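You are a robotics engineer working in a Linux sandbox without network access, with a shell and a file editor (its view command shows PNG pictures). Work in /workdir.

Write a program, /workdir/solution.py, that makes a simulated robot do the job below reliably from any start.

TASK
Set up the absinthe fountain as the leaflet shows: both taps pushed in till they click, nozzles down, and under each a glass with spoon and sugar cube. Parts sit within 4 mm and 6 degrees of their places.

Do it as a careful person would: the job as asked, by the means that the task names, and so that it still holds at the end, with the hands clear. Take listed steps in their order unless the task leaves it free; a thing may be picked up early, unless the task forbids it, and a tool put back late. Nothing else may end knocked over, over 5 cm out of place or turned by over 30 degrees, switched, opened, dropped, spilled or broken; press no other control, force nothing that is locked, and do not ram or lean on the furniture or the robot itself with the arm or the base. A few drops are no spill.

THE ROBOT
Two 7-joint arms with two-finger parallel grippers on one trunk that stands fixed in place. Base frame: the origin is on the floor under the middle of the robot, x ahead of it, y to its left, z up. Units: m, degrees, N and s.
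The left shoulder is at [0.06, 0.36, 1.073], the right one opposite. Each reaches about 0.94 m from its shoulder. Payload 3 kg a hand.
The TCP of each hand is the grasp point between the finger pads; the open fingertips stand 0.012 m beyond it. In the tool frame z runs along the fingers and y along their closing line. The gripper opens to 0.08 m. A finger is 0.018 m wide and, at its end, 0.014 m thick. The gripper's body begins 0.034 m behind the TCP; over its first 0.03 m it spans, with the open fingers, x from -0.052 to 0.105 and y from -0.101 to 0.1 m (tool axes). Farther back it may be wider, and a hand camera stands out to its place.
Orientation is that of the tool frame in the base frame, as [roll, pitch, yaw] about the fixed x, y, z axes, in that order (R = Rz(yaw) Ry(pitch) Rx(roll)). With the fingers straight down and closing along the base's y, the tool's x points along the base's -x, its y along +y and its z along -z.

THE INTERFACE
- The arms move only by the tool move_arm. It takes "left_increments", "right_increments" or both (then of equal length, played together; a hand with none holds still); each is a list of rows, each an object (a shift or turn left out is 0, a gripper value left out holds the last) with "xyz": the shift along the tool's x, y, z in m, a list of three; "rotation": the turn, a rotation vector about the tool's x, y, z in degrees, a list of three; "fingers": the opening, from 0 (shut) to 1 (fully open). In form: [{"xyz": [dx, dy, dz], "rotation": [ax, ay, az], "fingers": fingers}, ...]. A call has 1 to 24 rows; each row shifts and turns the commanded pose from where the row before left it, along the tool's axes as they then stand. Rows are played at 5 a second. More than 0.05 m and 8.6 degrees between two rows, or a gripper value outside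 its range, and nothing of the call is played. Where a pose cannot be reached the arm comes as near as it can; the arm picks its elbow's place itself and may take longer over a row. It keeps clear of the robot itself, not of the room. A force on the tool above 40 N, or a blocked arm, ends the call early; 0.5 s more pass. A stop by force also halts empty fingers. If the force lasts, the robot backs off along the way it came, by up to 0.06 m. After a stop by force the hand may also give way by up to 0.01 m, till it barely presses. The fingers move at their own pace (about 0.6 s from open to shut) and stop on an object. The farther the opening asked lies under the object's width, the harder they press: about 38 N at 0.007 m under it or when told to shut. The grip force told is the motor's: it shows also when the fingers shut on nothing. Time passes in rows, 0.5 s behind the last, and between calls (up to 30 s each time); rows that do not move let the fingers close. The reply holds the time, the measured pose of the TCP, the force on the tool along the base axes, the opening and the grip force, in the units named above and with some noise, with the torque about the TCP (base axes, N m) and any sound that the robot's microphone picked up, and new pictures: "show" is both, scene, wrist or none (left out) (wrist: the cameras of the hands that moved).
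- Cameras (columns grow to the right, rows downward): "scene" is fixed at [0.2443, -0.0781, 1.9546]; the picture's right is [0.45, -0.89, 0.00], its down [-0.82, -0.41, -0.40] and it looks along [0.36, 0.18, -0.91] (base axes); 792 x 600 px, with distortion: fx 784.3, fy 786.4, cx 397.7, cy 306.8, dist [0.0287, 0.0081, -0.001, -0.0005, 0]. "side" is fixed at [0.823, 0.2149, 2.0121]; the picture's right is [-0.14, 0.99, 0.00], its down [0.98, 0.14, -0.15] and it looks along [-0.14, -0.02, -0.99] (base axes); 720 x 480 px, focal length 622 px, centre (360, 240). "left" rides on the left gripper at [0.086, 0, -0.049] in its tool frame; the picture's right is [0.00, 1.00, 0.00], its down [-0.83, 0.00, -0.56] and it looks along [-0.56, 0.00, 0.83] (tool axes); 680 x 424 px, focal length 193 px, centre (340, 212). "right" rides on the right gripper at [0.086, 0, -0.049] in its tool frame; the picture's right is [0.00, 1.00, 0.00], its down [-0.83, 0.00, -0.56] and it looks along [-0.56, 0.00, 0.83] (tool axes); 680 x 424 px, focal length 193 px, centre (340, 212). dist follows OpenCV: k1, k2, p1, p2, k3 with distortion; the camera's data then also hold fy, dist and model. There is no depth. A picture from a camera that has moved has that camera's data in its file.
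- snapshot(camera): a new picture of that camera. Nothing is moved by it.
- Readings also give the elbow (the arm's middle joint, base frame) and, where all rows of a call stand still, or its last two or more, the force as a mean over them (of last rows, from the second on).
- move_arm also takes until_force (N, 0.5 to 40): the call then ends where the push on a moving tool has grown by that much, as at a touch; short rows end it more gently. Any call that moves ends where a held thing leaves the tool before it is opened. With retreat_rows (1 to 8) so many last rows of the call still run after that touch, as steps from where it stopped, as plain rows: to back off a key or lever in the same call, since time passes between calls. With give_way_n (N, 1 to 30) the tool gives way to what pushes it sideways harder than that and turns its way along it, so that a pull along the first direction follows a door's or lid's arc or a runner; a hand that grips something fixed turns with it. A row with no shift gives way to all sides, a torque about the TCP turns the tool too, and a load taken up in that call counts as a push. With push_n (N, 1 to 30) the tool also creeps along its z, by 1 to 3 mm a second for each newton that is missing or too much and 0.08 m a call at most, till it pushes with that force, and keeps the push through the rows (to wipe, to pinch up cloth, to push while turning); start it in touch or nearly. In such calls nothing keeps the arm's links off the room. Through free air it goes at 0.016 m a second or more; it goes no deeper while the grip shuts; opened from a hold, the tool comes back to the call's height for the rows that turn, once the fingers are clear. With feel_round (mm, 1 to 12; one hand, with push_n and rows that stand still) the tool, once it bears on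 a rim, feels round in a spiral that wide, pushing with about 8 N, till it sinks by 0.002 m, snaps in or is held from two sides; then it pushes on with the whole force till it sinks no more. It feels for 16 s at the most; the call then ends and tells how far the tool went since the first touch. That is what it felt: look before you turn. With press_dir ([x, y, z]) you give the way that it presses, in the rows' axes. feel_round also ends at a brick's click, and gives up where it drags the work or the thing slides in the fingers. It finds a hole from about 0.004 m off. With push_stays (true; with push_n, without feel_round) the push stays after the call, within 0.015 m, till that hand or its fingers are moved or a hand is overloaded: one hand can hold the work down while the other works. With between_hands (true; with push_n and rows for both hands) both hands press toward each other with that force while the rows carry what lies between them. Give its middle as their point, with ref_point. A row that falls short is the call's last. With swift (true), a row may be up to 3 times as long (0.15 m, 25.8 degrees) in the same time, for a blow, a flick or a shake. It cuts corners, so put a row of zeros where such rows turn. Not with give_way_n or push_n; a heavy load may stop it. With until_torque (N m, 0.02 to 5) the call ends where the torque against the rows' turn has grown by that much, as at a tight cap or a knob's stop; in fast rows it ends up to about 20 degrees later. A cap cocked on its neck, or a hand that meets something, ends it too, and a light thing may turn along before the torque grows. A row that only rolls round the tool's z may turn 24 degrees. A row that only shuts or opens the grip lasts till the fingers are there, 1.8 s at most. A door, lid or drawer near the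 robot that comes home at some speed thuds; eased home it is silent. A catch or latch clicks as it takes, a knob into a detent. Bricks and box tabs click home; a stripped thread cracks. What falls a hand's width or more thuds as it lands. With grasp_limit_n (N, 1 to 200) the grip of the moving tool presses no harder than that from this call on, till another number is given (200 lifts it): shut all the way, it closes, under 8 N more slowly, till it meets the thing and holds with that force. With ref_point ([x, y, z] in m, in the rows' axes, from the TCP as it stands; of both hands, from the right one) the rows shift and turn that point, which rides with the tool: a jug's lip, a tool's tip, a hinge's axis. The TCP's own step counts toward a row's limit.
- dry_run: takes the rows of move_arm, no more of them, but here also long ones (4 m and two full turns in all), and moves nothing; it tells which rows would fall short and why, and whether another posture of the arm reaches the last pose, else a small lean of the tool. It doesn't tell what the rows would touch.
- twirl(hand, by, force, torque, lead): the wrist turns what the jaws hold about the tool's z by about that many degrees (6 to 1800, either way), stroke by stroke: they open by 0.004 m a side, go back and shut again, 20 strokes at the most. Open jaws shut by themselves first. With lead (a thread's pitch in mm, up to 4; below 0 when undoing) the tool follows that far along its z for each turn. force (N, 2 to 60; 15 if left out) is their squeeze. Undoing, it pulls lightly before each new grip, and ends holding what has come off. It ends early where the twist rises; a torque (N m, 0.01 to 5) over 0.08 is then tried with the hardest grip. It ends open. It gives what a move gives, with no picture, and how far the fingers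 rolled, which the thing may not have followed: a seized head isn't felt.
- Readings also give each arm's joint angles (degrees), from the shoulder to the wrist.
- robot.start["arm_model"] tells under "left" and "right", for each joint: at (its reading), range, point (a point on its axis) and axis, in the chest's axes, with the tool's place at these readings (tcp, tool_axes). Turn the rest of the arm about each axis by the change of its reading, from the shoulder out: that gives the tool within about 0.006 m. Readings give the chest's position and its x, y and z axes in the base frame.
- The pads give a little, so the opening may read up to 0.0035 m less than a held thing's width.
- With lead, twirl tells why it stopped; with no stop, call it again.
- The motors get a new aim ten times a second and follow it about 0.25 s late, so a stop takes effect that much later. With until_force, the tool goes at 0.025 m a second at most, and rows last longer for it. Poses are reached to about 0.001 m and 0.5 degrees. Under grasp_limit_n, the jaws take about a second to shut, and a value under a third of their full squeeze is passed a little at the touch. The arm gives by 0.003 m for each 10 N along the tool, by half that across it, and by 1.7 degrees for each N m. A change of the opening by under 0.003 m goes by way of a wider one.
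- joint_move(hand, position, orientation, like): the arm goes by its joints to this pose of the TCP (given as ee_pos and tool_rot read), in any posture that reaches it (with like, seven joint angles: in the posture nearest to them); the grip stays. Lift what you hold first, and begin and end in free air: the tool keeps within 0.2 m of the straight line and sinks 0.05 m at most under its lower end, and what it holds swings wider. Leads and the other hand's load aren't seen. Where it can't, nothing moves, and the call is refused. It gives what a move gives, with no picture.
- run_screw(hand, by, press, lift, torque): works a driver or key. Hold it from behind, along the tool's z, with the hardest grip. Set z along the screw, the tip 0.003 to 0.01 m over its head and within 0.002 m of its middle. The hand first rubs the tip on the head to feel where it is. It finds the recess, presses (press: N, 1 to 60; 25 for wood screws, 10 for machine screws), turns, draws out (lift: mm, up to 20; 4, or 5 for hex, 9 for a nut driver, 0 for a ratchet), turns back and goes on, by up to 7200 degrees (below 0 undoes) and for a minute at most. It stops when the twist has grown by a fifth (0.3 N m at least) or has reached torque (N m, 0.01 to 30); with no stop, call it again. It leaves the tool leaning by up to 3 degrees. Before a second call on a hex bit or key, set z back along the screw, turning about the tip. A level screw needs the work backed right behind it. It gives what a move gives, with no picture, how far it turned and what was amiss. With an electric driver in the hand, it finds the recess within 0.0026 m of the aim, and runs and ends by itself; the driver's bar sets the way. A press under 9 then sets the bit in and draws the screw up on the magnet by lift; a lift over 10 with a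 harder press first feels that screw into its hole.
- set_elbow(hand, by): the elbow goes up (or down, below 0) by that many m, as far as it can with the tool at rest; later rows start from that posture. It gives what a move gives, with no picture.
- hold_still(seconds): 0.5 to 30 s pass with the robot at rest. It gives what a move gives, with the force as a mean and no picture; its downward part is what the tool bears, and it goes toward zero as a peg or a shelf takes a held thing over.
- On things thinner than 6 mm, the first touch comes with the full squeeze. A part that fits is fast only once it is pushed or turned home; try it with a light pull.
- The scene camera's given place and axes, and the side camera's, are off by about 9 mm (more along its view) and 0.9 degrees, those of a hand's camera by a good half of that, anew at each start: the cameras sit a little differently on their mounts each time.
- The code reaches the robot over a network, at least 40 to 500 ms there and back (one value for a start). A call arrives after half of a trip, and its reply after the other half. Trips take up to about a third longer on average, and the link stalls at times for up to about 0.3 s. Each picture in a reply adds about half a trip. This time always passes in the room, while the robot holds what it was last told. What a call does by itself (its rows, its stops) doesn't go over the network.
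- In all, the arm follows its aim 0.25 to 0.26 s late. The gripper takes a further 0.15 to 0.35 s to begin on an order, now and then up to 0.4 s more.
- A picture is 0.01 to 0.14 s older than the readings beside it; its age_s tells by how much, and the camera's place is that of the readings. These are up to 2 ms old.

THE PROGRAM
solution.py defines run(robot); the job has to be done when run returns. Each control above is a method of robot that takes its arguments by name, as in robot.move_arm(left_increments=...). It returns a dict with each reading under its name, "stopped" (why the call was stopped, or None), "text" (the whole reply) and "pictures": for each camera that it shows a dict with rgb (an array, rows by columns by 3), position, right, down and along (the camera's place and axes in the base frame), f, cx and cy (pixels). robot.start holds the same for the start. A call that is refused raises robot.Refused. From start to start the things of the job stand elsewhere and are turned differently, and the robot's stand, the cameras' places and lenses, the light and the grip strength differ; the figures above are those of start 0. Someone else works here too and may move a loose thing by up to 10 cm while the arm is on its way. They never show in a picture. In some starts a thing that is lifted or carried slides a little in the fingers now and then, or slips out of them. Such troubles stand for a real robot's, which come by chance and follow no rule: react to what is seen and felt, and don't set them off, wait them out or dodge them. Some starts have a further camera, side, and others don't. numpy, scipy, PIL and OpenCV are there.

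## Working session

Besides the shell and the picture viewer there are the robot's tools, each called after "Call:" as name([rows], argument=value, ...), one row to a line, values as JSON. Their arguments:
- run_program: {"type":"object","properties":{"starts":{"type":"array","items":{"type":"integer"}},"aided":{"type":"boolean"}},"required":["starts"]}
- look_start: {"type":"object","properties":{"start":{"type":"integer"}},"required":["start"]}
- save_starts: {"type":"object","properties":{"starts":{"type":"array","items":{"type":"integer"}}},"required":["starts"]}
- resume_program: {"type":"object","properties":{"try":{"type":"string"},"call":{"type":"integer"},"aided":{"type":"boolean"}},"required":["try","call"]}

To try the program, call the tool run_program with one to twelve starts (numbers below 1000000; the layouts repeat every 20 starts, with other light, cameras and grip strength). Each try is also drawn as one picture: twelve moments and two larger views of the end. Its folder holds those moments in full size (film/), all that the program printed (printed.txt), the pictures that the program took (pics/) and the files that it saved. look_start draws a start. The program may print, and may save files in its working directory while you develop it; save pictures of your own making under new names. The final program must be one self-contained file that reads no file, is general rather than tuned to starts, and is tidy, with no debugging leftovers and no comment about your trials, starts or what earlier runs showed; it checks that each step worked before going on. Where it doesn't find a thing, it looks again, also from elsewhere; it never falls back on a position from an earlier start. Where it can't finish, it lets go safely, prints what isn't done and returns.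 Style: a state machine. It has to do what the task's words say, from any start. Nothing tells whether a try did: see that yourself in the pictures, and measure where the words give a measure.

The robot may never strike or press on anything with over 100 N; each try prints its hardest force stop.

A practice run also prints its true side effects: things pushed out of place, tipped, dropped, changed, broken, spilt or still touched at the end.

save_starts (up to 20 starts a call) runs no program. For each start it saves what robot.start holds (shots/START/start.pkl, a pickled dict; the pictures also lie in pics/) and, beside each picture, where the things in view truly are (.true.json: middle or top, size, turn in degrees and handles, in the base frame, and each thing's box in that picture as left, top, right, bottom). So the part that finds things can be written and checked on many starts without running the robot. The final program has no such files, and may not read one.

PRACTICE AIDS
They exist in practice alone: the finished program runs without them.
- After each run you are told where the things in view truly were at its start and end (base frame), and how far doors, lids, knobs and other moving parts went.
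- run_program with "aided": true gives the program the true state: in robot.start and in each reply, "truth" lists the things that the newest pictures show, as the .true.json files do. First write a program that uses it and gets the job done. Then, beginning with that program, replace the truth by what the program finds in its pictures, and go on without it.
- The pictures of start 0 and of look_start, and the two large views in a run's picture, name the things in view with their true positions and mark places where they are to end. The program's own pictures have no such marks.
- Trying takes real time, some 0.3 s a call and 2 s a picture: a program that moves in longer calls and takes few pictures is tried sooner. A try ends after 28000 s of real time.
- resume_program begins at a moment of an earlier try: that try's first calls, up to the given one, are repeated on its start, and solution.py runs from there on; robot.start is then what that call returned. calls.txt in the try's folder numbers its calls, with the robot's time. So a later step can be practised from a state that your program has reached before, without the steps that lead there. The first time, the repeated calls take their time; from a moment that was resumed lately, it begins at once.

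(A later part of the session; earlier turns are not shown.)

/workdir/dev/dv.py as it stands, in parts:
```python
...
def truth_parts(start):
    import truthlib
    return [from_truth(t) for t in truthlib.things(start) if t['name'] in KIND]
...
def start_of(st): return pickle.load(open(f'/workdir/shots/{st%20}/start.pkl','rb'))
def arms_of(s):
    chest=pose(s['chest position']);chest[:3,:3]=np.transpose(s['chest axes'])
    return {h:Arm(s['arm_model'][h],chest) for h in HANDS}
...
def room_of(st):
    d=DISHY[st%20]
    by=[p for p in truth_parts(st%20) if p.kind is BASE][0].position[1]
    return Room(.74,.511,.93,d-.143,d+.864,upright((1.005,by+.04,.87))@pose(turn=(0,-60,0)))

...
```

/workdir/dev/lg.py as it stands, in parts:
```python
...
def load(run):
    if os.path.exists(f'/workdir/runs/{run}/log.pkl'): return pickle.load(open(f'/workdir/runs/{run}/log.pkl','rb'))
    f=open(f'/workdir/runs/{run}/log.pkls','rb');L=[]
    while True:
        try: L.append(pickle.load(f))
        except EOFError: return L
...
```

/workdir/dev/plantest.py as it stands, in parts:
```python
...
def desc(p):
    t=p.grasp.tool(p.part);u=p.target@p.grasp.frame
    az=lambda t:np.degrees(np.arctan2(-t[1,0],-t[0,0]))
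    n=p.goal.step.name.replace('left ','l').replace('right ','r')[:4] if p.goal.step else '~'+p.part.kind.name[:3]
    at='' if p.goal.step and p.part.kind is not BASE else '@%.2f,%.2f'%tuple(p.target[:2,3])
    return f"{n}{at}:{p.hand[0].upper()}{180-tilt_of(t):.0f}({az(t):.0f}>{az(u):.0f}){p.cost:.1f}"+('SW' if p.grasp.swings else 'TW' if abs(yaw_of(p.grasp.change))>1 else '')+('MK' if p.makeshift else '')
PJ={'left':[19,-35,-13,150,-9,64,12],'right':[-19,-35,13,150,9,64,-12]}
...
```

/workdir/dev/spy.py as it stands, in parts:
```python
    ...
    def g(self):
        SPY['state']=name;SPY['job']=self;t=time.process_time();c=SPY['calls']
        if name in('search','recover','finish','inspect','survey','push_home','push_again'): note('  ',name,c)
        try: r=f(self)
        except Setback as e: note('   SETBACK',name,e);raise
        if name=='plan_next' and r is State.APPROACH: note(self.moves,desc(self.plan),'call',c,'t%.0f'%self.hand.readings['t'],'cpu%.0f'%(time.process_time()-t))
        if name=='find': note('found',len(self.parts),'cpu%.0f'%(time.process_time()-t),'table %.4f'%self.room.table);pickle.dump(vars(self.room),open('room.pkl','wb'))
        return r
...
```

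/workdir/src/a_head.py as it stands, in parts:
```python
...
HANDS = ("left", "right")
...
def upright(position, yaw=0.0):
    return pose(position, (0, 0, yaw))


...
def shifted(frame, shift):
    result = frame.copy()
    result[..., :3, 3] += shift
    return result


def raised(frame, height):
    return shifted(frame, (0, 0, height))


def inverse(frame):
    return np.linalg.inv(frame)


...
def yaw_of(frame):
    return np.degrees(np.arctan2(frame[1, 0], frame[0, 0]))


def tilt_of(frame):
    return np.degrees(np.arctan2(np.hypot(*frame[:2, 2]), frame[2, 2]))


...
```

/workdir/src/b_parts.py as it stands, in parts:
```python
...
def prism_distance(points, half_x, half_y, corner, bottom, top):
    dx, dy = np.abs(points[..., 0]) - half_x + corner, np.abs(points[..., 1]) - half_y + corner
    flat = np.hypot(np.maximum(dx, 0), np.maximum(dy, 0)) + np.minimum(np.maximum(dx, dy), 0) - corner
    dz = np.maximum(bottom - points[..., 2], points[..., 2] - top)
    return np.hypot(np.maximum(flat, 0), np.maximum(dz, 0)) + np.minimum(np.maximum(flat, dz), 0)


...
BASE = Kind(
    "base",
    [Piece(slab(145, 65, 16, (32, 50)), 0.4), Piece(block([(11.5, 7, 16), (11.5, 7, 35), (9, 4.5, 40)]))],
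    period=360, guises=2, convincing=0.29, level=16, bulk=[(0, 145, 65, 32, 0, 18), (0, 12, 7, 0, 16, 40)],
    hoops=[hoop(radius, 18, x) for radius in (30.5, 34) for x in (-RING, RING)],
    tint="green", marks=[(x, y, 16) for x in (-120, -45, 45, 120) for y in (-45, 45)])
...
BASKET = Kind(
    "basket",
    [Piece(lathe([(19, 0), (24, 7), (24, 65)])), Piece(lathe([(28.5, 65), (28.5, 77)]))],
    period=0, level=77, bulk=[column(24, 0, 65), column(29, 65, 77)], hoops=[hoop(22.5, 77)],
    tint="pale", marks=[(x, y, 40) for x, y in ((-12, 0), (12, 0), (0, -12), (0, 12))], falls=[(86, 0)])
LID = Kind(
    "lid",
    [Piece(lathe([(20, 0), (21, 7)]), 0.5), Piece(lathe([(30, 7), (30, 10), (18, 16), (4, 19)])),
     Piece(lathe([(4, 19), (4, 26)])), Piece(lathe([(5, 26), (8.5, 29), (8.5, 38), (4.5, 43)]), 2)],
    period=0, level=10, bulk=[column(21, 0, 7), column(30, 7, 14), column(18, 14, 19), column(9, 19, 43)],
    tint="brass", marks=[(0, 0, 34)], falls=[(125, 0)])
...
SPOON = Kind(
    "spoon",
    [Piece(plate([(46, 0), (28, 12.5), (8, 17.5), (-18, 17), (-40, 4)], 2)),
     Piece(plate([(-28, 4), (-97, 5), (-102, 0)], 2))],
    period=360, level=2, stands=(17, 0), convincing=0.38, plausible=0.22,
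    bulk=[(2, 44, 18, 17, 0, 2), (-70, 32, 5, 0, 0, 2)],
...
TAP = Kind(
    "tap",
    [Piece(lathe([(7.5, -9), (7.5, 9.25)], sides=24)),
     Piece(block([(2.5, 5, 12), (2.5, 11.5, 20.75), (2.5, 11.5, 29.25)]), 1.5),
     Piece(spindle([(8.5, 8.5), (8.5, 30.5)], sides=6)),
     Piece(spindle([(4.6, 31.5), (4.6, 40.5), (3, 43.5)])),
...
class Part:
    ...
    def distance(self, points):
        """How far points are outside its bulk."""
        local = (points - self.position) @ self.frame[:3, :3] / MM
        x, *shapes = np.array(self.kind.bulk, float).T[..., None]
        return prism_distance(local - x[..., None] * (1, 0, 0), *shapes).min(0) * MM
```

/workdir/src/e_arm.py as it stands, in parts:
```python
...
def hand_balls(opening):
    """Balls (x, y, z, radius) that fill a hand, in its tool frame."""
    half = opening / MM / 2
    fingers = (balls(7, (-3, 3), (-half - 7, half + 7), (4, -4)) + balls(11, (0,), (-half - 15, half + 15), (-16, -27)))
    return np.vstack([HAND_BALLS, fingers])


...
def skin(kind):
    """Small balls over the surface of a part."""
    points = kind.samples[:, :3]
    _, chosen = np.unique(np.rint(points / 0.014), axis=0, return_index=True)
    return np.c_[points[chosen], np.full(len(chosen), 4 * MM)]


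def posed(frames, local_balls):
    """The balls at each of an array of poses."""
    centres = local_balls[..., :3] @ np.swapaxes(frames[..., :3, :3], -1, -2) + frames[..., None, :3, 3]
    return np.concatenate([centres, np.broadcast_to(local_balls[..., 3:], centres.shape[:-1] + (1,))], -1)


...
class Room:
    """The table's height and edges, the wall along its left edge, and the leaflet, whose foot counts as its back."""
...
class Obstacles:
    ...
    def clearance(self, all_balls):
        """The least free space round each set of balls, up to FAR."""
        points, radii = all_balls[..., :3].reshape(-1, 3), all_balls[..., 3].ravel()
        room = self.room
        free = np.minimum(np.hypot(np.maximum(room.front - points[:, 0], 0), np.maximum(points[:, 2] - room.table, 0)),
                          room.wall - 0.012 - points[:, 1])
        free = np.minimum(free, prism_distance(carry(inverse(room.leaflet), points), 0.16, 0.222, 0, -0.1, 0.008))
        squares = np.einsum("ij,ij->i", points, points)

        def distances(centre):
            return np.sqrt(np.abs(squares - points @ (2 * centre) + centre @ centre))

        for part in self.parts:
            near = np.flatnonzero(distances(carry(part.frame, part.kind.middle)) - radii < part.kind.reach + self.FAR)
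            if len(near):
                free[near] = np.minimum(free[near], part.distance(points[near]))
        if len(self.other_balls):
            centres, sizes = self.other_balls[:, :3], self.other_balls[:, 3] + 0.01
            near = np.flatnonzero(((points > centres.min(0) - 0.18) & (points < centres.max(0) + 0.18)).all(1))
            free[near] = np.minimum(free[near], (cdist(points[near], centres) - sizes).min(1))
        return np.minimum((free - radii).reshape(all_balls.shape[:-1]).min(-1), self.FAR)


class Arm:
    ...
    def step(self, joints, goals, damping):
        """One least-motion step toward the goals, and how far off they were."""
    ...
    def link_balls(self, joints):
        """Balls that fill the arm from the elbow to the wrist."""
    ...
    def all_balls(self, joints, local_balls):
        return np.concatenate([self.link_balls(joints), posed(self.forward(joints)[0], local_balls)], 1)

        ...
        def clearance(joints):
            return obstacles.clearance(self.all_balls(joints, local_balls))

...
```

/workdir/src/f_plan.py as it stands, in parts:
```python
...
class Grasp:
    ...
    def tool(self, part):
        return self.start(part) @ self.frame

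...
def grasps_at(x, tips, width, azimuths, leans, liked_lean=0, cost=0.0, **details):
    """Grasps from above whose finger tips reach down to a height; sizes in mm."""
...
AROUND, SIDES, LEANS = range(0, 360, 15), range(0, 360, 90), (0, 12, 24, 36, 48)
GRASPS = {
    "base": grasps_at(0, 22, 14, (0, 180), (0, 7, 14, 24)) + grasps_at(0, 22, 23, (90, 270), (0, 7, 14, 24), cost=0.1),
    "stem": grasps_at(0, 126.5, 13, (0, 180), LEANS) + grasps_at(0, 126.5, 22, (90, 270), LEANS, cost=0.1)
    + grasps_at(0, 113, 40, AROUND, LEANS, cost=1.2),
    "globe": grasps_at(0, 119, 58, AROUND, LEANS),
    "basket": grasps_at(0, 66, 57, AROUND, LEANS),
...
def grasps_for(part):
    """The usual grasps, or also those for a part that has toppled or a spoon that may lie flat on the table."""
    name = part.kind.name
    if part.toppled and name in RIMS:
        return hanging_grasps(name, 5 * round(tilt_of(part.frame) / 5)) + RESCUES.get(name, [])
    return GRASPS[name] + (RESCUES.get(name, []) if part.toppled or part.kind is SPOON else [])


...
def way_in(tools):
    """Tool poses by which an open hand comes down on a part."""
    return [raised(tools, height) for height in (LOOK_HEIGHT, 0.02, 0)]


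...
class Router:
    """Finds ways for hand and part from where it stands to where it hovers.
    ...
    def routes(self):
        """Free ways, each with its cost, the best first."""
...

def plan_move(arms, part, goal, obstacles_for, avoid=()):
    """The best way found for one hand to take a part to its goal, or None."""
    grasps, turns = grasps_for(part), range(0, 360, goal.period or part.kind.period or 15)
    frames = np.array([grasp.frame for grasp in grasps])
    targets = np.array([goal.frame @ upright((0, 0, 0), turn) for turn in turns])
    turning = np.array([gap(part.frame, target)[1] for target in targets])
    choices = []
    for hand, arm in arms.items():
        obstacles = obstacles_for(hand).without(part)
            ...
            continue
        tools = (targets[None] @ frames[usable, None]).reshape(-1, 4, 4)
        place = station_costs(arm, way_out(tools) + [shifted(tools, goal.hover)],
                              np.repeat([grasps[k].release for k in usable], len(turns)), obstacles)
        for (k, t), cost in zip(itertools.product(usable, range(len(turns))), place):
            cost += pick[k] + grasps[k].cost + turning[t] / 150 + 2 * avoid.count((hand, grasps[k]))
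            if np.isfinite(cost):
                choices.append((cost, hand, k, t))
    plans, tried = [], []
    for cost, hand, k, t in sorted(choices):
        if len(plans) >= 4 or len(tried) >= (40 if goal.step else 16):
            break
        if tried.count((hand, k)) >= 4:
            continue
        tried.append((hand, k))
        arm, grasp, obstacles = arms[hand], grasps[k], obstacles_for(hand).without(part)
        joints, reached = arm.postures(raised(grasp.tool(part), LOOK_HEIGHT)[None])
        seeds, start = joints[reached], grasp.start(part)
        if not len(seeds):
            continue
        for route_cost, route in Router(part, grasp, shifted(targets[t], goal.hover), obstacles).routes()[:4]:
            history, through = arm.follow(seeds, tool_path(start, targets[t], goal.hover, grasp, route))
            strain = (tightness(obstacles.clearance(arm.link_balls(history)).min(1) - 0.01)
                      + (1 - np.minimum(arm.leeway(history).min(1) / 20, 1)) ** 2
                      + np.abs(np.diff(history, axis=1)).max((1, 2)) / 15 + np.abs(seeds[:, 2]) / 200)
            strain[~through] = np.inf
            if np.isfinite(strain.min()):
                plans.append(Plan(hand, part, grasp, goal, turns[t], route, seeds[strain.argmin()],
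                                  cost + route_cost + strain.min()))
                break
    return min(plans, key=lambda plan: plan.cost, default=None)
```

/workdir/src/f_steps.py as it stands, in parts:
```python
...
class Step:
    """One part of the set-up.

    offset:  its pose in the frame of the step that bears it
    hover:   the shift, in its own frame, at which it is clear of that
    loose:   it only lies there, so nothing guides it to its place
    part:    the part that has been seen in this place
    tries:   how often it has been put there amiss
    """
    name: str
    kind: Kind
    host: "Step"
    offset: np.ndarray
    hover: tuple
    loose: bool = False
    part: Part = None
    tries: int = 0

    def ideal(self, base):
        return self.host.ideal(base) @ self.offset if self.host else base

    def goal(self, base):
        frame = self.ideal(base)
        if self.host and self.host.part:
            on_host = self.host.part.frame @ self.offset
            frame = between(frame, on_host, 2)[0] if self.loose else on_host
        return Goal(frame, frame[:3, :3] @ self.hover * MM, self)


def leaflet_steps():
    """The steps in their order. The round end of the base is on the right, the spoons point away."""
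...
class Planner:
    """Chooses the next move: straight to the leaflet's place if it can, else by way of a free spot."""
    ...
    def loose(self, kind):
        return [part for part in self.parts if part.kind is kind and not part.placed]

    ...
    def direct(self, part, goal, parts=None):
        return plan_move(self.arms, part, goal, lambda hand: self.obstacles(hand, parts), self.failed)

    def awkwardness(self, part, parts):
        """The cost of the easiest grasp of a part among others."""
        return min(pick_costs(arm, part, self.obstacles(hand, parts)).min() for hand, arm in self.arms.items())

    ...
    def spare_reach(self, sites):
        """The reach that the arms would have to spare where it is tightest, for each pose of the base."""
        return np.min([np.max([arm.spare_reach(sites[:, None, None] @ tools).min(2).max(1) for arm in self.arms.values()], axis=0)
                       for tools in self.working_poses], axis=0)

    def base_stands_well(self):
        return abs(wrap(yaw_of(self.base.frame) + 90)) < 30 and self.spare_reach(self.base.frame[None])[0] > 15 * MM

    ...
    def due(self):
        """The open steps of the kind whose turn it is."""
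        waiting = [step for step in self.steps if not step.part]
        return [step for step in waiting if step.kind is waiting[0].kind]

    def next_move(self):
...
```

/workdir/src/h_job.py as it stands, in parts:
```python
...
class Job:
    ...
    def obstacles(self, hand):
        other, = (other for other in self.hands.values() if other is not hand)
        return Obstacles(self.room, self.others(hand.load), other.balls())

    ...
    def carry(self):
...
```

View /tmp/v.png

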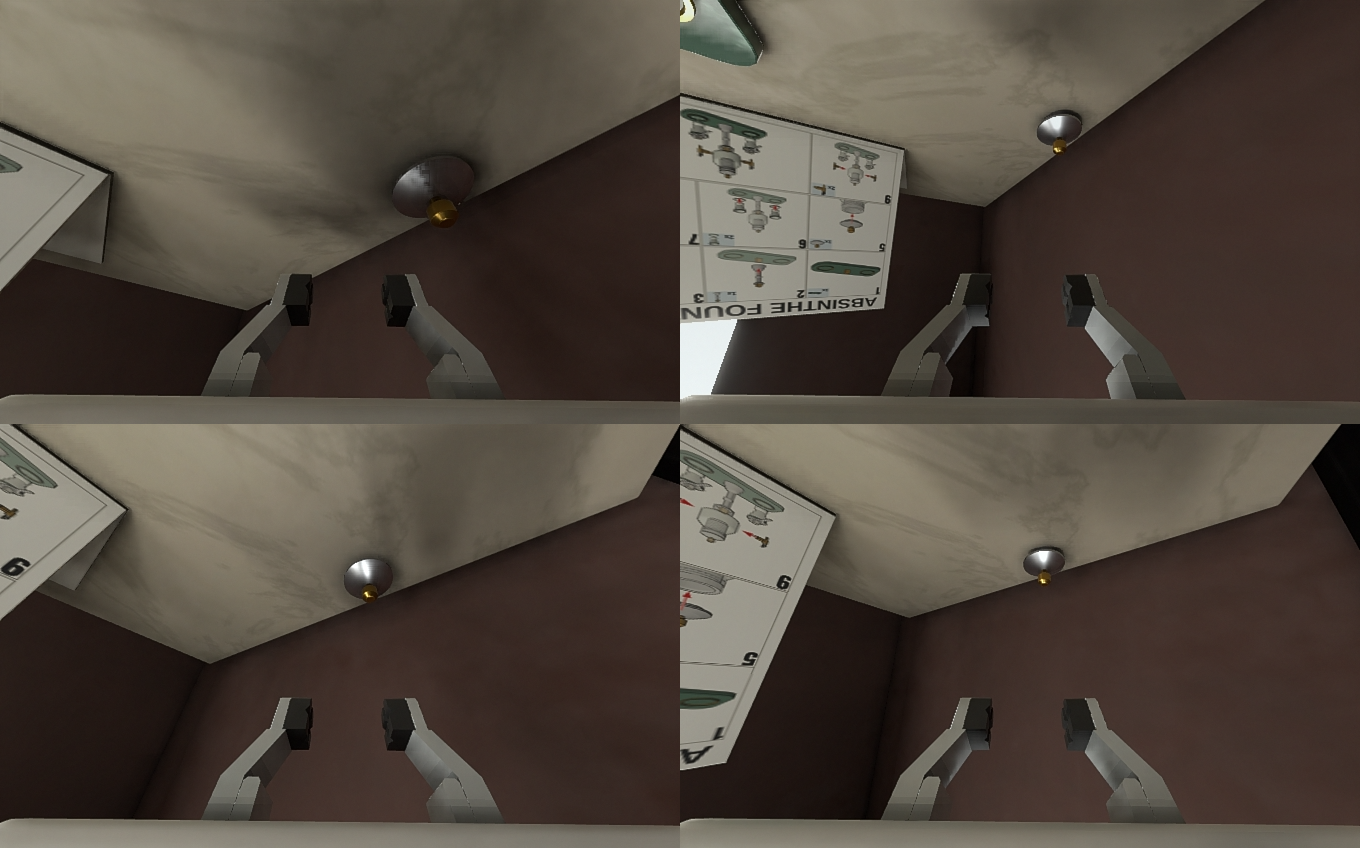

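```bash
cd /workdir; export OMP_NUM_THREADS=1 OPENBLAS_NUM_THREADS=1; cat dev/dv.py | head -60; ls dev; cat > /tmp/a.py <<'E'
import pickle,glob,json
for f in sorted(glob.glob('/workdir/runs/0[23]*_start*/room.pkl'))[-30:]:
    r=pickle.load(open(f,'rb'));print(f[14:26],'%.4f %.4f %.4f %.4f %.3f'%(r['table'],r['front'],r['right'],r['wall'],r['back']))
E
python /tmp/a.py
```

```text
import sys,pickle,os
sys.path.insert(0,'/workdir');sys.path.insert(0,'/workdir/dev')
import glob
exec(''.join(open(f).read() for f in sorted(glob.glob('/workdir/src/*.py'))))
np.set_printoptions(precision=2,suppress=True,linewidth=200)
KIND={'fountain base':BASE,'fountain stem':STEM,'fountain globe':GLOBE,'ice basket':BASKET,'fountain lid':LID,'absinthe glass':GLASS,'absinthe spoon':SPOON,'sugar cube':CUBE,'fountain tap':TAP,'tap block':TAP_BLOCK,'spoon rest':SPOON_REST,'sugar dish':DISH}
def from_truth(t):
    k=KIND[t['name']];c=np.array(t['centre'],float);yaw=t['yaw']
    if k is SPOON: return Part(k,upright([c[0],c[1],t['foot_top_z'][0]],yaw+180)@pose((.028,0,0)))
    if k is TAP: return Part(k,upright([c[0],c[1],t['foot_top_z'][0]+.030],yaw+90)@pose((-.018,0,0)))
    return Part(k,upright([c[0],c[1],t['foot_top_z'][0]],yaw))
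def truth_parts(start):
    import truthlib
    return [from_truth(t) for t in truthlib.things(start) if t['name'] in KIND]
def corr(e): return pose(np.array(e[:3])*MM,e[3:])
def draw(view,parts,others=None,box=None,sc=3,focus=None):
    """overlay; picture turned upright"""
    pts=[]
    for p in parts:
        P,_,w=p.kind.outline(carry(inverse(p.frame),view.eye));P=carry(p.frame,P)
        uv,ins=view.project(P);ins&=~view.hidden(P,[o for o in (others or parts) if o is not p]);pts.append(uv[ins])
    if box is None:
        a=np.vstack(pts if focus is None else [pts[focus]])
        if len(a)==0: return np.zeros((10,10,3),np.uint8)
        box=np.r_[np.maximum(a.min(0)-10,0),np.minimum(a.max(0)+10,[680,424])].astype(int)
    if sc<0: sc=-sc/max(box[2]-box[0],box[3]-box[1])
    im=cv2.resize(view.rgb[box[1]:box[3],box[0]:box[2],::-1].copy(),None,fx=sc,fy=sc,interpolation=cv2.INTER_CUBIC)
    im=(255*(im/255.)**.75).astype(np.uint8)
    for uv in np.vstack(pts):
        q=((uv-box[:2]+.5)*sc-.5)*16;cv2.circle(im,(int(q[0]),int(q[1])),10,(255,0,255),-1,cv2.LINE_AA,4)
    return im[::-1,::-1].copy()
def sheet(ims,W=1500,f='/tmp/a.png'):
    rows=[[]];w=0
    for i in ims:
        if w+i.shape[1]>W and rows[-1]: rows.append([]);w=0
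        rows[-1].append(i);w+=i.shape[1]+3
    R=[np.hstack([np.pad(i,((0,max(j.shape[0] for j in r)-i.shape[0]+3),(0,3),(0,0))) for i in r]) for r in rows]
    W=max(r.shape[1] for r in R);cv2.imwrite(f,np.vstack([np.pad(r,((0,0),(0,W-r.shape[1]),(0,0))) for r in R]))
def xviews(run,E):
    L=pickle.load(open(f'/workdir/runs/{run}/log.pkl','rb'))
    return [View(h,r['pictures'][h],tool_of(r,h),r.get(h+'_grip_width',.08),corr(E[h])) for t,h,r in L]
E0={'left':[-1.83,1.8,-1.33,-.24,.13,.15],'right':[-3.89,-8.38,-.45,-.06,.28,-.44]}
E6={'left':[-1.93,-1.01,5.65,.14,.39,.07],'right':[-4.02,.57,-1.99,-.25,.14,.17]}
def start_of(st): return pickle.load(open(f'/workdir/shots/{st%20}/start.pkl','rb'))
def arms_of(s):
    chest=pose(s['chest position']);chest[:3,:3]=np.transpose(s['chest axes'])
    return {h:Arm(s['arm_model'][h],chest) for h in HANDS}
DISHY={0:-.135,1:-.285,2:-.135,3:-.135,4:-.185,5:-.235,6:-.285,7:-.085,8:-.235,9:-.235,10:-.135,11:-.185,12:-.135,13:-.185,14:-.185,15:-.135,16:-.285,17:-.285,18:-.285,19:-.285}
def room_of(st):
    d=DISHY[st%20]
    by=[p for p in truth_parts(st%20) if p.kind is BASE][0].position[1]
    return Room(.74,.511,.93,d-.143,d+.864,upright((1.005,by+.04,.87))@pose(turn=(0,-60,0)))

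def tool_of(r,h):
    f=pose(r[h+'_ee_pos']);f[:3,:3]=Rotation.from_euler('xyz',r[h+'_tool_rot'],degrees=True).as_matrix();return f
SURV=(21,22,24,25,26,28,31,33,35,36)
def survey_of(st):
    L=pickle.load(open(f'/workdir/runs/014_start{st}/log.pkl','rb'));C,cloud,val=pickle.load(open(f'/workdir/runs/014_start{st}/cal.pkl','rb'))
    return [View(h,r['pictures'][h],tool_of(r,h),.08,C[h]) for t,h,r in L],cloud
ba0.py
bench.py
clouds.pkl
dropbench.py
drops.py
dv.py
e1.py
e2.py
e3.py
e4.py
e5.py
falltest.py
faultbench.py
faultsets.txt
find3.py
findtest.py
findtest2.py
handov.py
iktest.py
kin0.py
lg.py
old
opt.py
ov1.py
plantest.py
rect.py
rel1.py
rescuetest.py
rightbench.py
rightsets.txt
roll1.py
roll2.py
roll3.py
roll4.py
room0.pkl
room1.pkl
room10.pkl
room11.pkl
room12.pkl
room13.pkl
room14.pkl
room15.pkl
room16.pkl
room17.pkl
room18.pkl
room19.pkl
room2.pkl
room4.pkl
room5.pkl
room6.pkl
room8.pkl
show.py
slipbench.py
slipsets.txt
spy.py
tilt1.py
xlib.py
y1.py
y2.py
y3.py
y4.py
027_start11/ 0.7399 0.5115 -0.3290 0.6775 0.936
027_start15/ 0.7395 0.5115 -0.2795 0.7285 0.939
027_start17/ 0.7400 0.5115 -0.4280 0.5785 0.945
027_start18/ 0.7398 0.5115 -0.4295 0.5785 0.883
027_start19/ 0.7397 0.5115 -0.4280 0.5770 0.913
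027_start20/ 0.7392 0.5115 -0.2795 0.7285 0.912
028_start70/ 0.7398 0.5115 -0.2795 0.7270 0.917
028_start71/ 0.7398 0.5115 -0.3290 0.6790 0.936
028_start72/ 0.7410 0.5100 -0.2795 0.7285 0.925
028_start73/ 0.7399 0.5115 -0.3290 0.6775 0.934
028_start75/ 0.7399 0.5115 -0.2780 0.7285 0.940
028_start77/ 0.7401 0.5115 -0.4280 0.5785 0.944
028_start78/ 0.7396 0.5115 -0.4280 0.5785 0.883
028_start79/ 0.7397 0.5115 -0.4295 0.5785 0.914
029_start10/ 0.7398 0.5115 -0.2795 0.7270 0.918
029_start14/ 0.7392 0.5115 -0.3290 0.6775 0.937
029_start2/r 0.7395 0.5115 -0.2795 0.7300 0.894
029_start3/r 0.7395 0.5115 -0.2780 0.7285 0.926
029_start4/r 0.7393 0.5115 -0.3290 0.6790 0.900
029_start6/r 0.7398 0.5115 -0.4295 0.5770 0.929
029_start7/r 0.7401 0.5115 -0.2300 0.7780 0.921
029_start9/r 0.7398 0.5115 -0.3785 0.6295 0.882
030_start80/ 0.7406 0.5115 -0.2795 0.7270 0.913
030_start81/ 0.7405 0.5115 -0.4295 0.5785 0.924
030_start82/ 0.7394 0.5115 -0.2795 0.7285 0.895
030_start83/ 0.7390 0.5100 -0.2795 0.7300 0.926
030_start84/ 0.7396 0.5115 -0.3290 0.6790 0.901
030_start85/ 0.7405 0.5115 -0.3785 0.6280 0.905
030_start86/ 0.7400 0.5115 -0.4280 0.5785 0.929
030_start87/ 0.7405 0.5115 -0.2285 0.7780 0.922
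```

```bash
cd /workdir; export OMP_NUM_THREADS=1 OPENBLAS_NUM_THREADS=1; cat > dev/movetest.py <<'E'
"""random displacement of the part that is due, then plan to the end of that kind"""
__name__='x'
exec(open('/workdir/dev/plantest.py').read())
import copy as cp
def setup(st):
    arms=arms_of(start_of(st));f=f'/workdir/dev/room{st}.pkl'
    room=Room(**pickle.load(open(f,'rb'))) if os.path.exists(f) else room_of(st)
    parked={h:arms[h].all_balls(np.array([PJ[h]],float),hand_balls(.08))[0] for h in HANDS}
    P=truth_parts(st)
    for p in P: p.frame=raised(p.frame,room.table-.74)
    S=leaflet_steps();pl=Planner(arms,parked,room,P,S)
    if pl.base_stands_well(): S[0].part=pl.base;pl.base.placed=True
    return pl
def apply(p):
    p.part.frame=p.goal.frame if p.goal.step else p.target
    if p.goal.step: p.goal.step.part=p.part;p.part.placed=True
def snapshot(pl): return [(p,p.frame,p.placed) for p in pl.parts],[(s,s.part) for s in pl.steps]
def restore(pl,s):
    for p,f,q in s[0]: p.frame,p.placed=f,q
    for t,p in s[1]: t.part=p
def free_spot(pl,part,rng,edge=.012,gapmin=.012):
    for _ in range(200):
        a=rng.uniform(0,2*np.pi);d=rng.uniform(.04,.10)
        f=upright(part.position+d*np.array([np.cos(a),np.sin(a),0]),yaw_of(part.frame)+rng.uniform(-15,15));f[2,3]=pl.room.table
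        b=posed(f,skin(part.kind));r=pl.room
        if b[:,0].min()<r.front+edge or b[:,1].min()<r.right+edge or b[:,1].max()>r.wall-edge or b[:,0].max()>r.back+.06: continue
        if min(o.distance(b[:,:3]).min() for o in pl.parts if o is not part)<gapmin: continue
        if prism_distance(carry(inverse(r.leaflet),b[:,:3]),.16,.222,0,-.1,.008).min()<gapmin: continue
        return f
def finish_kind(pl,kind,most=6):
    out=[]
    while pl.due() and len(out)<most and any(s.kind is kind and not s.part for s in pl.steps):
        p=pl.next_move()
        if not p: return False,out
        out.append(desc(p));apply(p)
    return len(out)<most,out
def test(st,seed,n=1,kinds=None):
    rng=np.random.default_rng(seed*100+st);pl=setup(st);N=0;bad=0;t=time.time()
    while pl.due():
        p=pl.next_move()
        if not p: print(st,'BASELINE FAIL');break
        if p.part.kind not in(TAP,SPOON,BASE) and p.goal.step and (kinds is None or p.part.kind.name in kinds):
            s=snapshot(pl)
            for k in range(n):
                f=free_spot(pl,p.part,rng)
                if f is None: continue
                p.part.frame=f;ok,out=finish_kind(pl,p.part.kind);N+=1
                if not ok: bad+=1;print('  FAIL',st,p.part.kind.name,'%.3f %.3f %.0f'%(*f[:2,3],yaw_of(f)),'wall gap %.3f'%(pl.room.wall-f[1,3]),out,flush=True)
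                restore(pl,s)
        apply(p)
        if pl.due() and pl.due()[0].kind is TAP: break
    print(st,'n',N,'bad',bad,'t%.0f'%(time.time()-t),flush=True)
if sys.argv[0].endswith('movetest.py'):
    for st in map(int,sys.argv[3:]): test(st,int(sys.argv[1]),int(sys.argv[2]))
E
cat > /tmp/a.py <<'E'
exec(open('/workdir/dev/movetest.py').read())
pl=setup(1)
while pl.due()[0].kind is not LID: apply(pl.next_move())
lid=pl.loose(LID)[0];lid.frame=upright((.757,.535,pl.room.table))
print(pl.awkwardness(lid,pl.parts),pl.next_move())
E
python /tmp/a.py; python - <<'E'
import re
s=open('/workdir/runs/030_start81/printed.txt').read();print(s[:300])
E
grep -h -o '"name": "[^"]*"' shots/*/pics/*.true.json shots/*/*.true.json 2>/dev/null | sort | uniq -c; grep -h -A12 "switch" shots/1/pics/*.true.json | head -30
```

```text
The lid is no longer where it was.
No way found to set the lid.
Not done: lid, left glass, right glass, left spoon, right spoon, left cube, right cube, left tap, right tap.

    160 "name": "absinthe glass"
    160 "name": "absinthe spoon"
     16 "name": "back bar lamp switch rocker"
     80 "name": "fountain base"
     80 "name": "fountain globe"
     80 "name": "fountain lid"
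     80 "name": "fountain stem"
    160 "name": "fountain tap"
     80 "name": "ice basket"
     76 "name": "spoon rest"
    160 "name": "sugar cube"
     72 "name": "sugar dish"
     68 "name": "tap block"
{"time_s": 0.0, "things": [{"name": "fountain base", "centre": [0.764, 0.102, 0.76], "size": [0.29, 0.13, 0.04], "yaw": -76.0, "tilt": 0, "foot_top_z": [0.74, 0.78], "box": [185, 171, 308, 236]}, {"name": "fountain stem", "centre": [0.779, 0.366, 0.812], "size": [0.054, 0.054, 0.145], "yaw": 116.0, "tilt": 0, "foot_top_z": [0.74, 0.885], "box": [343, 201, 367, 256]}, {"name": "fountain globe", "centre": [0.57, 0.301, 0.807], "size": [0.1, 0.1, 0.135], "yaw": -30.0, "tilt": 0, "foot_top_z": [0.74, 0.875], "box": [287, 91, 352, 162]}, {"name": "ice basket", "centre": [0.592, 0.437, 0.778], "size": [0.058, 0.057, 0.077], "yaw": 151.0, "tilt": 0, "foot_top_z": [0.74, 0.817], "box": [382, 119, 422, 160]}, {"name": "fountain lid", "centre": [0.761, 0.483, 0.761], "size": [0.06, 0.06, 0.043], "yaw": -25.0, "tilt": 0, "foot_top_z": [0.74, 0.783], "box": [390, 195, 415, 216]}, {"name": "absinthe glass", "centre": [0.883, -0.352, 0.789], "size": [0.06, 0.058, 0.099], "yaw": -177.0, "tilt": 0, "foot_top_z": [0.74, 0.839], "box": [41, 235, 111, 277]}, {"name": "absinthe spoon", "centre": [0.607, -0.104, 0.758], "size": [0.148, 0.035, 0.002], "yaw": -177.0, "tilt": 0, "foot_top_z": [0.757, 0.759], "box": [84, 99, 141, 178]}, {"name": "sugar cube", "centre": [0.897, -0.089, 0.748], "size": [0.016, 0.016, 0.016], "yaw": 3.0, "tilt": 0, "foot_top_z": [0.74, 0.756], "box": [187, 243, 198, 250]}, {"name": "absinthe glass", "centre": [0.779, -0.241, 0.789], "size": [0.06, 0.058, 0.099], "yaw": -112.0, "tilt": 0, "foot_top_z": [0.74, 0.839], "box": [50, 202, 126, 248]}, {"name": "absinthe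 spoon", "centre": [0.611, -0.17, 0.758], "size": [0.148, 0.035, 0.002], "yaw": -177.0, "tilt": 0, "foot_top_z": [0.757, 0.759], "box": [47, 102, 112, 180]}, {"name": "sugar cube", "centre": [0.781, -0.171, 0.748], "size": [0.016, 0.016, 0.016], "yaw": -55.0, "tilt": 0, "foot_top_z": [0.74, 0.756], "box": [132, 209, 146, 219]}, {"name": "fountain tap", "centre": [0.577, 0.145, 0.776], "size": [0.024, 0.059, 0.051], "yaw": -75.0, "tilt": 90, "foot_top_z": [0.746, 0.805], "box": [213, 112, 245, 143]}, {"name": "fountain tap", "centre": [0.603, 0.048, 0.776], "size": [0.024, 0.059, 0.051], "yaw": -75.0, "tilt": 90, "foot_top_z": [0.746, 0.805], "box": [162, 128, 199, 157]}, {"name": "back bar lamp switch rocker", "centre": [0.57, 0.585, 1.193], "handles": [[0.57, 0.585, 1.173]], "moves": "turns", "axis": [1.0, 0.0, 0.0], "pivot": [0.57, 0.586, 1.193], "now": 7.0, "shut_open": [-7.0, 7.0]}, {"name": "spoon rest", "centre": [0.62, -0.136, 0.748], "size": [0.11, 0.08, 0.017], "yaw": -87.0, "tilt": 0, "foot_top_z": [0.74, 0.757], "box": [62, 125, 150, 169]}, {"name": "sugar dish", "centre": [0.66, -0.285, 0.744], "size": [0.125, 0.065, 0.009], "yaw": 0.0, "tilt": 0, "foot_top_z": [0.74, 0.749], "box": [11, 136, 89, 193]}]}
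--
{"time_s": 0.0, "things": [{"name": "fountain base", "centre": [0.764, 0.102, 0.76], "size": [0.29, 0.13, 0.04], "yaw": -76.0, "tilt": 0, "foot_top_z": [0.74, 0.78], "box": [376, 222, 507, 280]}, {"name": "fountain stem", "centre": [0.779, 0.366, 0.812], "size": [0.054, 0.054, 0.145], "yaw": 116.0, "tilt": 0, "foot_top_z": [0.74, 0.885], "box": [526, 247, 611, 315]}, {"name": "fountain globe", "centre": [0.57, 0.301, 0.807], "size": [0.1, 0.1, 0.135], "yaw": -30.0, "tilt": 0, "foot_top_z": [0.74, 0.875], "box": [551, 161, 680, 237]}, {"name": "ice basket", "centre": [0.592, 0.437, 0.778], "size": [0.058, 0.057, 0.077], "yaw": 151.0, "tilt": 0, "foot_top_z": [0.74, 0.817], "box": [675, 187, 680, 197]}, {"name": "fountain lid", "centre": [0.761, 0.483, 0.761], "size": [0.06, 0.06, 0.043], "yaw": -25.0, "tilt": 0, "foot_top_z": [0.74, 0.783], "box": [579, 243, 614, 264]}, {"name": "absinthe glass", "centre": [0.883, -0.352, 0.789], "size": [0.06, 0.058, 0.099], "yaw": -177.0, "tilt": 0, "foot_top_z": [0.74, 0.839], "box": [252, 277, 272, 325]}, {"name": "absinthe spoon", "centre": [0.607, -0.104, 0.758], "size": [0.148, 0.035, 0.002], "yaw": -177.0, "tilt": 0, "foot_top_z": [0.757, 0.759], "box": [346, 165, 364, 231]}, {"name": "sugar cube", "centre": [0.897, -0.089, 0.748], "size": [0.016, 0.016, 0.016], "yaw": 3.0, "tilt": 0, "foot_top_z": [0.74, 0.756], "box": [353, 284, 359, 292]}, {"name": "absinthe glass", "centre": [0.779, -0.241, 0.789], "size": [0.06, 0.058, 0.099], "yaw": -112.0, "tilt": 0, "foot_top_z": [0.74, 0.839], "box": [274, 249, 308, 301]}, {"name": "absinthe spoon", "centre": [0.611, -0.17, 0.758], "size": [0.148, 0.035, 0.002], "yaw": -177.0, "tilt": 0, "foot_top_z": [0.757, 0.759], "box": [313, 167, 331, 233]}, {"name": "sugar cube", "centre": [0.781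, -0.171, 0.748], "size": [0.016, 0.016, 0.016], "yaw": -55.0, "tilt": 0, "foot_top_z": [0.74, 0.756], "box": [320, 255, 329, 265]}, {"name": "fountain tap", "centre": [0.577, 0.145, 0.776], "size": [0.024, 0.059, 0.051], "yaw": -75.0, "tilt": 90, "foot_top_z": [0.746, 0.805], "box": [489, 175, 519, 203]}, {"name": "fountain tap", "centre": [0.603, 0.048, 0.776], "size": [0.024, 0.059, 0.051], "yaw": -75.0, "tilt": 90, "foot_top_z": [0.746, 0.805], "box": [431, 189, 453, 215]}, {"name": "back bar lamp switch rocker", "centre": [0.57, 0.585, 1.193], "handles": [[0.57, 0.585, 1.173]], "moves": "turns", "axis": [1.0, 0.0, 0.0], "pivot": [0.57, 0.586, 1.193], "now": 7.0, "shut_open": [-7.0, 7.0]}, {"name": "spoon rest", "centre": [0.62, -0.136, 0.748], "size": [0.11, 0.08, 0.017], "yaw": -87.0, "tilt": 0, "foot_top_z": [0.74, 0.757], "box": [308, 183, 366, 223]}, {"name": "sugar dish", "centre": [0.66, -0.285, 0.744], "size": [0.125, 0.065, 0.009], "yaw": 0.0, "tilt": 0, "foot_top_z": [0.74, 0.749], "box": [246, 194, 288, 243]}]}
--
{"time_s": 0.0, "things": [{"name": "fountain base", "centre": [0.764, 0.102, 0.76], "size": [0.29, 0.13, 0.04], "yaw": -76.0, "tilt": 0, "foot_top_z": [0.74, 0.78], "box": [374, 227, 534, 364]}, {"name": "fountain stem", "centre": [0.779, 0.366, 0.812], "size": [0.054, 0.054, 0.145], "yaw": 116.0, "tilt": 0, "foot_top_z": [0.74, 0.885], "box": [358, 136, 387, 200]}, {"name": "fountain globe", "centre": [0.57, 0.301, 0.807], "size": [0.1, 0.1, 0.135], "yaw": -30.0, "tilt": 0, "foot_top_z": [0.74, 0.875], "box": [261, 224, 324, 291]}, {"name": "ice basket", "centre": [0.592, 0.437, 0.778], "size": [0.058, 0.057, 0.077], "yaw": 151.0, "tilt": 0, "foot_top_z": [0.74, 0.817], "box": [242, 177, 280, 223]}, {"name": "fountain lid", "centre": [0.761, 0.483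, 0.761], "size": [0.06, 0.06, 0.043], "yaw": -25.0, "tilt": 0, "foot_top_z": [0.74, 0.783], "box": [313, 131, 344, 160]}, {"name": "absinthe glass", "centre": [0.883, -0.352, 0.789], "size": [0.06, 0.058, 0.099], "yaw": -177.0, "tilt": 0, "foot_top_z": [0.74, 0.839], "box": [674, 441, 743, 487]}, {"name": "absinthe spoon", "centre": [0.607, -0.104, 0.758], "size": [0.148, 0.035, 0.002], "yaw": -177.0, "tilt": 0, "foot_top_z": [0.757, 0.759], "box": [470, 415, 493, 437]}, {"name": "sugar cube", "centre": [0.897, -0.089, 0.748], "size": [0.016, 0.016, 0.016], "yaw": 3.0, "tilt": 0, "foot_top_z": [0.74, 0.756], "box": [579, 329, 594, 343]}, {"name": "absinthe glass", "centre": [0.779, -0.241, 0.789], "size": [0.06, 0.058, 0.099], "yaw": -112.0, "tilt": 0, "foot_top_z": [0.74, 0.839], "box": [577, 422, 635, 469]}, {"name": "absinthe spoon", "centre": [0.611, -0.17, 0.758], "size": [0.148, 0.035, 0.002], "yaw": -177.0, "tilt": 0, "foot_top_z": [0.757, 0.759], "box": [492, 448, 522, 485]}, {"name": "sugar cube", "centre": [0.781, -0.171, 0.748], "size": [0.016, 0.016, 0.016], "yaw": -55.0, "tilt": 0, "foot_top_z": [0.74, 0.756], "box": [561, 408, 575, 422]}, {"name": "fountain tap", "centre": [0.577, 0.145, 0.776], "size": [0.024, 0.059, 0.051], "yaw": -75.0, "tilt": 90, "foot_top_z": [0.746, 0.805], "box": [337, 321, 363, 348]}, {"name": "fountain tap", "centre": [0.603, 0.048, 0.776], "size": [0.024, 0.059, 0.051], "yaw": -75.0, "tilt": 90, "foot_top_z": [0.746, 0.805], "box": [386, 357, 411, 385]}, {"name": "back bar lamp switch rocker", "centre": [0.57, 0.585, 1.193], "handles": [[0.57, 0.585, 1.173]], "moves": "turns", "axis": [1.0, 0.0, 0.0], "pivot": [0.57, 0.586, 1.193], "now": 7.0, "shut_open": [-7.0, 7.0]}, {"name": "spoon rest", "centre": [0.62, -0.136, 0.748], "size":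 [0.11, 0.08, 0.017], "yaw": -87.0, "tilt": 0, "foot_top_z": [0.74, 0.757], "box": [467, 416, 519, 495]}, {"name": "sugar dish", "centre": [0.66, -0.285, 0.744], "size": [0.125, 0.065, 0.009], "yaw": 0.0, "tilt": 0, "foot_top_z": [0.74, 0.749], "box": [517, 482, 601, 563]}]}
--
{"time_s": 0.0, "things": [{"name": "fountain base", "centre": [0.764, 0.102, 0.76], "size": [0.29, 0.13, 0.04], "yaw": -76.0, "tilt": 0, "foot_top_z": [0.74, 0.78], "box": [292, 256, 428, 346]}, {"name": "fountain stem", "centre": [0.779, 0.366, 0.812], "size": [0.054, 0.054, 0.145], "yaw": 116.0, "tilt": 0, "foot_top_z": [0.74, 0.885], "box": [446, 358, 478, 388]}, {"name": "fountain globe", "centre": [0.57, 0.301, 0.807], "size": [0.1, 0.1, 0.135], "yaw": -30.0, "tilt": 0, "foot_top_z": [0.74, 0.875], "box": [464, 245, 515, 295]}, {"name": "ice basket", "centre": [0.592, 0.437, 0.778], "size": [0.058, 0.057, 0.077], "yaw": 151.0, "tilt": 0, "foot_top_z": [0.74, 0.817], "box": [522, 300, 556, 331]}, {"name": "fountain lid", "centre": [0.761, 0.483, 0.761], "size": [0.06, 0.06, 0.043], "yaw": -25.0, "tilt": 0, "foot_top_z": [0.74, 0.783], "box": [498, 384, 527, 414]}, {"name": "absinthe glass", "centre": [0.883, -0.352, 0.789], "size": [0.06, 0.058, 0.099], "yaw": -177.0, "tilt": 0, "foot_top_z": [0.74, 0.839], "box": [134, 204, 174, 243]}, {"name": "absinthe spoon", "centre": [0.607, -0.104, 0.758], "size": [0.148, 0.035, 0.002], "yaw": -177.0, "tilt": 0, "foot_top_z": [0.757, 0.759], "box": [304, 166, 340, 218]}, {"name": "sugar cube", "centre": [0.897, -0.089, 0.748], "size": [0.016, 0.016, 0.016], "yaw": 3.0, "tilt": 0, "foot_top_z": [0.74, 0.756], "box": [246, 295, 257, 306]}, {"name": "absinthe glass", "centre": [0.779, -0.241, 0.789], "size": [0.06, 0.058, 0.099], "yaw": -112.0, "tilt": 0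, "foot_top_z": [0.74, 0.839], "box": [206, 194, 242, 233]}, {"name": "absinthe spoon", "centre": [0.611, -0.17, 0.758], "size": [0.148, 0.035, 0.002], "yaw": -177.0, "tilt": 0, "foot_top_z": [0.757, 0.759], "box": [279, 152, 316, 204]}, {"name": "sugar cube", "centre": [0.781, -0.171, 0.748], "size": [0.016, 0.016, 0.016], "yaw": -55.0, "tilt": 0, "foot_top_z": [0.74, 0.756], "box": [249, 234, 257, 243]}, {"name": "fountain tap", "centre": [0.577, 0.145, 0.776], "size": [0.024, 0.059, 0.051], "yaw": -75.0, "tilt": 90, "foot_top_z": [0.746, 0.805], "box": [418, 223, 432, 249]}, {"name": "fountain tap", "centre": [0.603, 0.048, 0.776], "size": [0.024, 0.059, 0.051], "yaw": -75.0, "tilt": 90, "foot_top_z": [0.746, 0.805], "box": [374, 209, 388, 235]}, {"name": "back bar lamp switch rocker", "centre": [0.57, 0.585, 1.193], "handles": [[0.57, 0.585, 1.173]], "moves": "turns", "axis": [1.0, 0.0, 0.0], "pivot": [0.57, 0.586, 1.193], "now": 7.0, "shut_open": [-7.0, 7.0], "box": [689, 292, 720, 327]}, {"name": "spoon rest", "centre": [0.62, -0.136, 0.748], "size": [0.11, 0.08, 0.017], "yaw": -87.0, "tilt": 0, "foot_top_z": [0.74, 0.757], "box": [278, 164, 337, 217]}, {"name": "sugar dish", "centre": [0.66, -0.285, 0.744], "size": [0.125, 0.065, 0.009], "yaw": 0.0, "tilt": 0, "foot_top_z": [0.74, 0.749], "box": [219, 144, 271, 197]}]}Traceback (most recent call last):
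  File "/tmp/a.py", line 1, in <module>
    exec(open('/workdir/dev/movetest.py').read())
    ~~~~^^^^^^^^^^^^^^^^^^^^^^^^^^^^^^^^^^^^^^^^^
  File "<string>", line 3, in <module>
  File "<string>", line 2, in <module>
  File "<string>", line 4, in <module>
  File "<string>", line 1261, in <module>
    return wrap(cls)
    return _process_class(cls, init, repr, eq, order, unsafe_hash,
                          frozen, match_args, kw_only, slots,
                          weakref_slot)
    and _is_type(type, cls, dataclasses, dataclasses.KW_ONLY,
        ~~~~~~~~^^^^^^^^^^^^^^^^^^^^^^^^^^^^^^^^^^^^^^^^^^^^^
                 _is_kw_only))):
                 ^^^^^^^^^^^^
    ns = sys.modules.get(cls.__module__).__dict__
         ^^^^^^^^^^^^^^^^^^^^^^^^^^^^^^^^^^^^^^^^
AttributeError: 'NoneType' object has no attribute '__dict__'. Did you mean: '__dir__'?
```

```bash
cd /workdir; export OMP_NUM_THREADS=1 OPENBLAS_NUM_THREADS=1; grep -n ': "Step"' src/*.py; sed -i 's/: "Step"/: object/' src/*.py; python /tmp/a.py 2>&1 | cut -c1-300
```

```text
src/f_plan.py:125:    step: "Step" = None
src/f_steps.py:15:    host: "Step"
0.37166110509676087 None
```

```bash
cd /workdir; export OMP_NUM_THREADS=1 OPENBLAS_NUM_THREADS=1; python - <<'E'
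p='src/e_arm.py';s=open(p).read()
s=s.replace('''                          room.wall - 0.012 - points[:, 1])
''','''                          room.wall - points[:, 1] - np.clip(0.06 * (points[:, 2] - room.table - 0.1), 0, 0.012))
''')
s=s.replace('''        """The least free space round each set of balls, up to FAR."""''','''        """The least free space round each set of balls, up to FAR. Higher up, fittings may stand out from the wall."""''')
open(p,'w').write(s)
E
sed -i 's/pl.next_move())$/desc(pl.next_move()))/' /tmp/a.py; python /tmp/a.py | cut -c1-300
(timeout 560 python dev/movetest.py 1 2 1 6 17 18 > /tmp/m1.txt 2>&1 &) ; timeout 540 python dev/movetest.py 1 2 0 3 19 16 > /tmp/m2.txt 2>&1; cut -c1-250 /tmp/m1.txt /tmp/m2.txt
```

```text
1 n 16 bad 0 t180
6 n 16 bad 0 t118
17 n 16 bad 0 t94
18 n 16 bad 0 t131
0 n 16 bad 0 t88
  FAIL 3 basket 0.795 0.686 3 wall gap 0.043 []
  FAIL 3 lid 0.940 0.610 -9 wall gap 0.119 []
  FAIL 3 lid 0.961 0.566 -14 wall gap 0.163 []
3 n 16 bad 3 t232
19 n 16 bad 0 t154Traceback (most recent call last):
  File "/tmp/a.py", line 3, in <module>
    while pl.due()[0].kind is not LID: apply(desc(pl.next_move()))
                                       ~~~~~^^^^^^^^^^^^^^^^^^^^^^
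  File "<string>", line 15, in apply
AttributeError: 'str' object has no attribute 'goal'
```

```bash
cd /workdir; export OMP_NUM_THREADS=1 OPENBLAS_NUM_THREADS=1; cat /tmp/m2.txt | tail -2; cat > /tmp/a.py <<'E'
exec(open('/workdir/dev/movetest.py').read())
if len(sys.argv)>1:
  for n,(t,w) in dict(lid=(22,17),basket=(66,57),globe=(119,58)).items(): GRASPS[n]+=grasps_at(0,t,w,AROUND,(60,72))
for st,kind,xy in [(1,LID,(.757,.535)),(3,BASKET,(.795,.686)),(3,LID,(.94,.61)),(3,LID,(.961,.566))]:
    pl=setup(st)
    while pl.due()[0].kind is not kind: apply(pl.next_move())
    part=pl.loose(kind)[0];part.frame=upright((*xy,pl.room.table))
    print(st,kind.name,pl.awkwardness(part,pl.parts),finish_kind(pl,kind),flush=True)
E
python /tmp/a.py > /tmp/m1.txt & python /tmp/a.py 1; wait; cat /tmp/m1.txt
```

```text
3 n 16 bad 3 t232
19 n 16 bad 0 t154
1 lid 0.37166110509676087 (False, [])
3 basket 0.2779244503414693 (False, [])
3 lid inf (False, [])
3 lid inf (False, [])
1 lid 0.37166110509676087 (False, [])
3 basket 0.2807603403347419 (False, [])
3 lid inf (False, [])
3 lid inf (False, [])
```

```bash
cd /workdir; export OMP_NUM_THREADS=1 OPENBLAS_NUM_THREADS=1; cat > /tmp/b.py <<'E'
exec(open('/workdir/dev/movetest.py').read())
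src=open('/workdir/src/f_plan.py').read();src=src[src.index('def plan_move'):]
src=src.replace("            strain[~through] = np.inf\n","            if V: print('   ',hand,k,t,'lean',round(180-tilt_of(grasp.frame)),'cost %.1f route %.1f'%(cost,route_cost),'through',through.astype(int),'link',obstacles.clearance(arm.link_balls(history)).min(1)*1e3)\n            strain[~through] = np.inf\n")
src=src.replace("        for route_cost, route in Router","        if V: print(hand,k,t,len(seeds),len(Router(part, grasp, shifted(targets[t], goal.hover), obstacles).routes()))\n        for route_cost, route in Router")
src=src.replace("    plans, tried = [], []\n","    plans, tried = [], []\n    if V: print('choices',len(choices))\n")
exec(src);V=False
for st,kind,xy in [(1,LID,(.757,.535)),(3,BASKET,(.795,.686)),(3,LID,(.94,.61))]:
    pl=setup(st);V=False
    while pl.due()[0].kind is not kind: apply(pl.next_move())
    part=pl.loose(kind)[0];part.frame=upright((*xy,pl.room.table));V=True
    print(st,kind.name,pl.room.back,pl.room.leaflet[:3,3]);pl.direct(part,pl.due()[0].goal(pl.base.frame))
    arm=pl.arms['left'];T=np.array([g.tool(part) for g in grasps_for(part)]);print('best spare',arm.spare_reach(np.stack(way_in(T),1)).min(1).max(),arm.span,arm.wrist)
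E
python /tmp/b.py > /tmp/m1.txt; grep -n "^[13] \|choices\|best" /tmp/m1.txt; head -14 /tmp/m1.txt | cut -c1-220;  grep -A10 "^3 basket" /tmp/m1.txt | cut -c1-220
```

```text
1:1 lid 0.9244859114936476 [1.   0.15 0.87]
2:choices 72
27:best spare 0.16743978631075074 0.7194390193197596 [ 0.09  0.   -0.21]
28:3 basket 0.93 [1.   0.26 0.87]
29:choices 159
70:best spare 0.10136225907266772 0.7194596151729418 [ 0.09  0.   -0.21]
71:3 lid 0.93 [1.   0.26 0.87]
72:choices 0
73:best spare -0.01738586562021205 0.7194596151729418 [ 0.09  0.   -0.21]
1 lid 0.9244859114936476 [1.   0.15 0.87]
choices 72
left 54 5 6 0
left 54 4 6 0
left 64 4 6 0
left 54 3 6 0
left 64 3 6 0
left 74 3 6 0
left 56 5 6 0
left 54 2 6 0
left 74 2 6 0
left 64 2 6 0
left 56 4 6 0
left 66 4 6 0
3 basket 0.93 [1.   0.26 0.87]
choices 159
left 64 6 6 0
left 64 5 6 0
left 56 6 6 0
left 64 4 6 0
left 66 6 6 0
left 54 6 6 0
left 56 5 6 0
left 66 5 6 0
left 54 5 6 0
```

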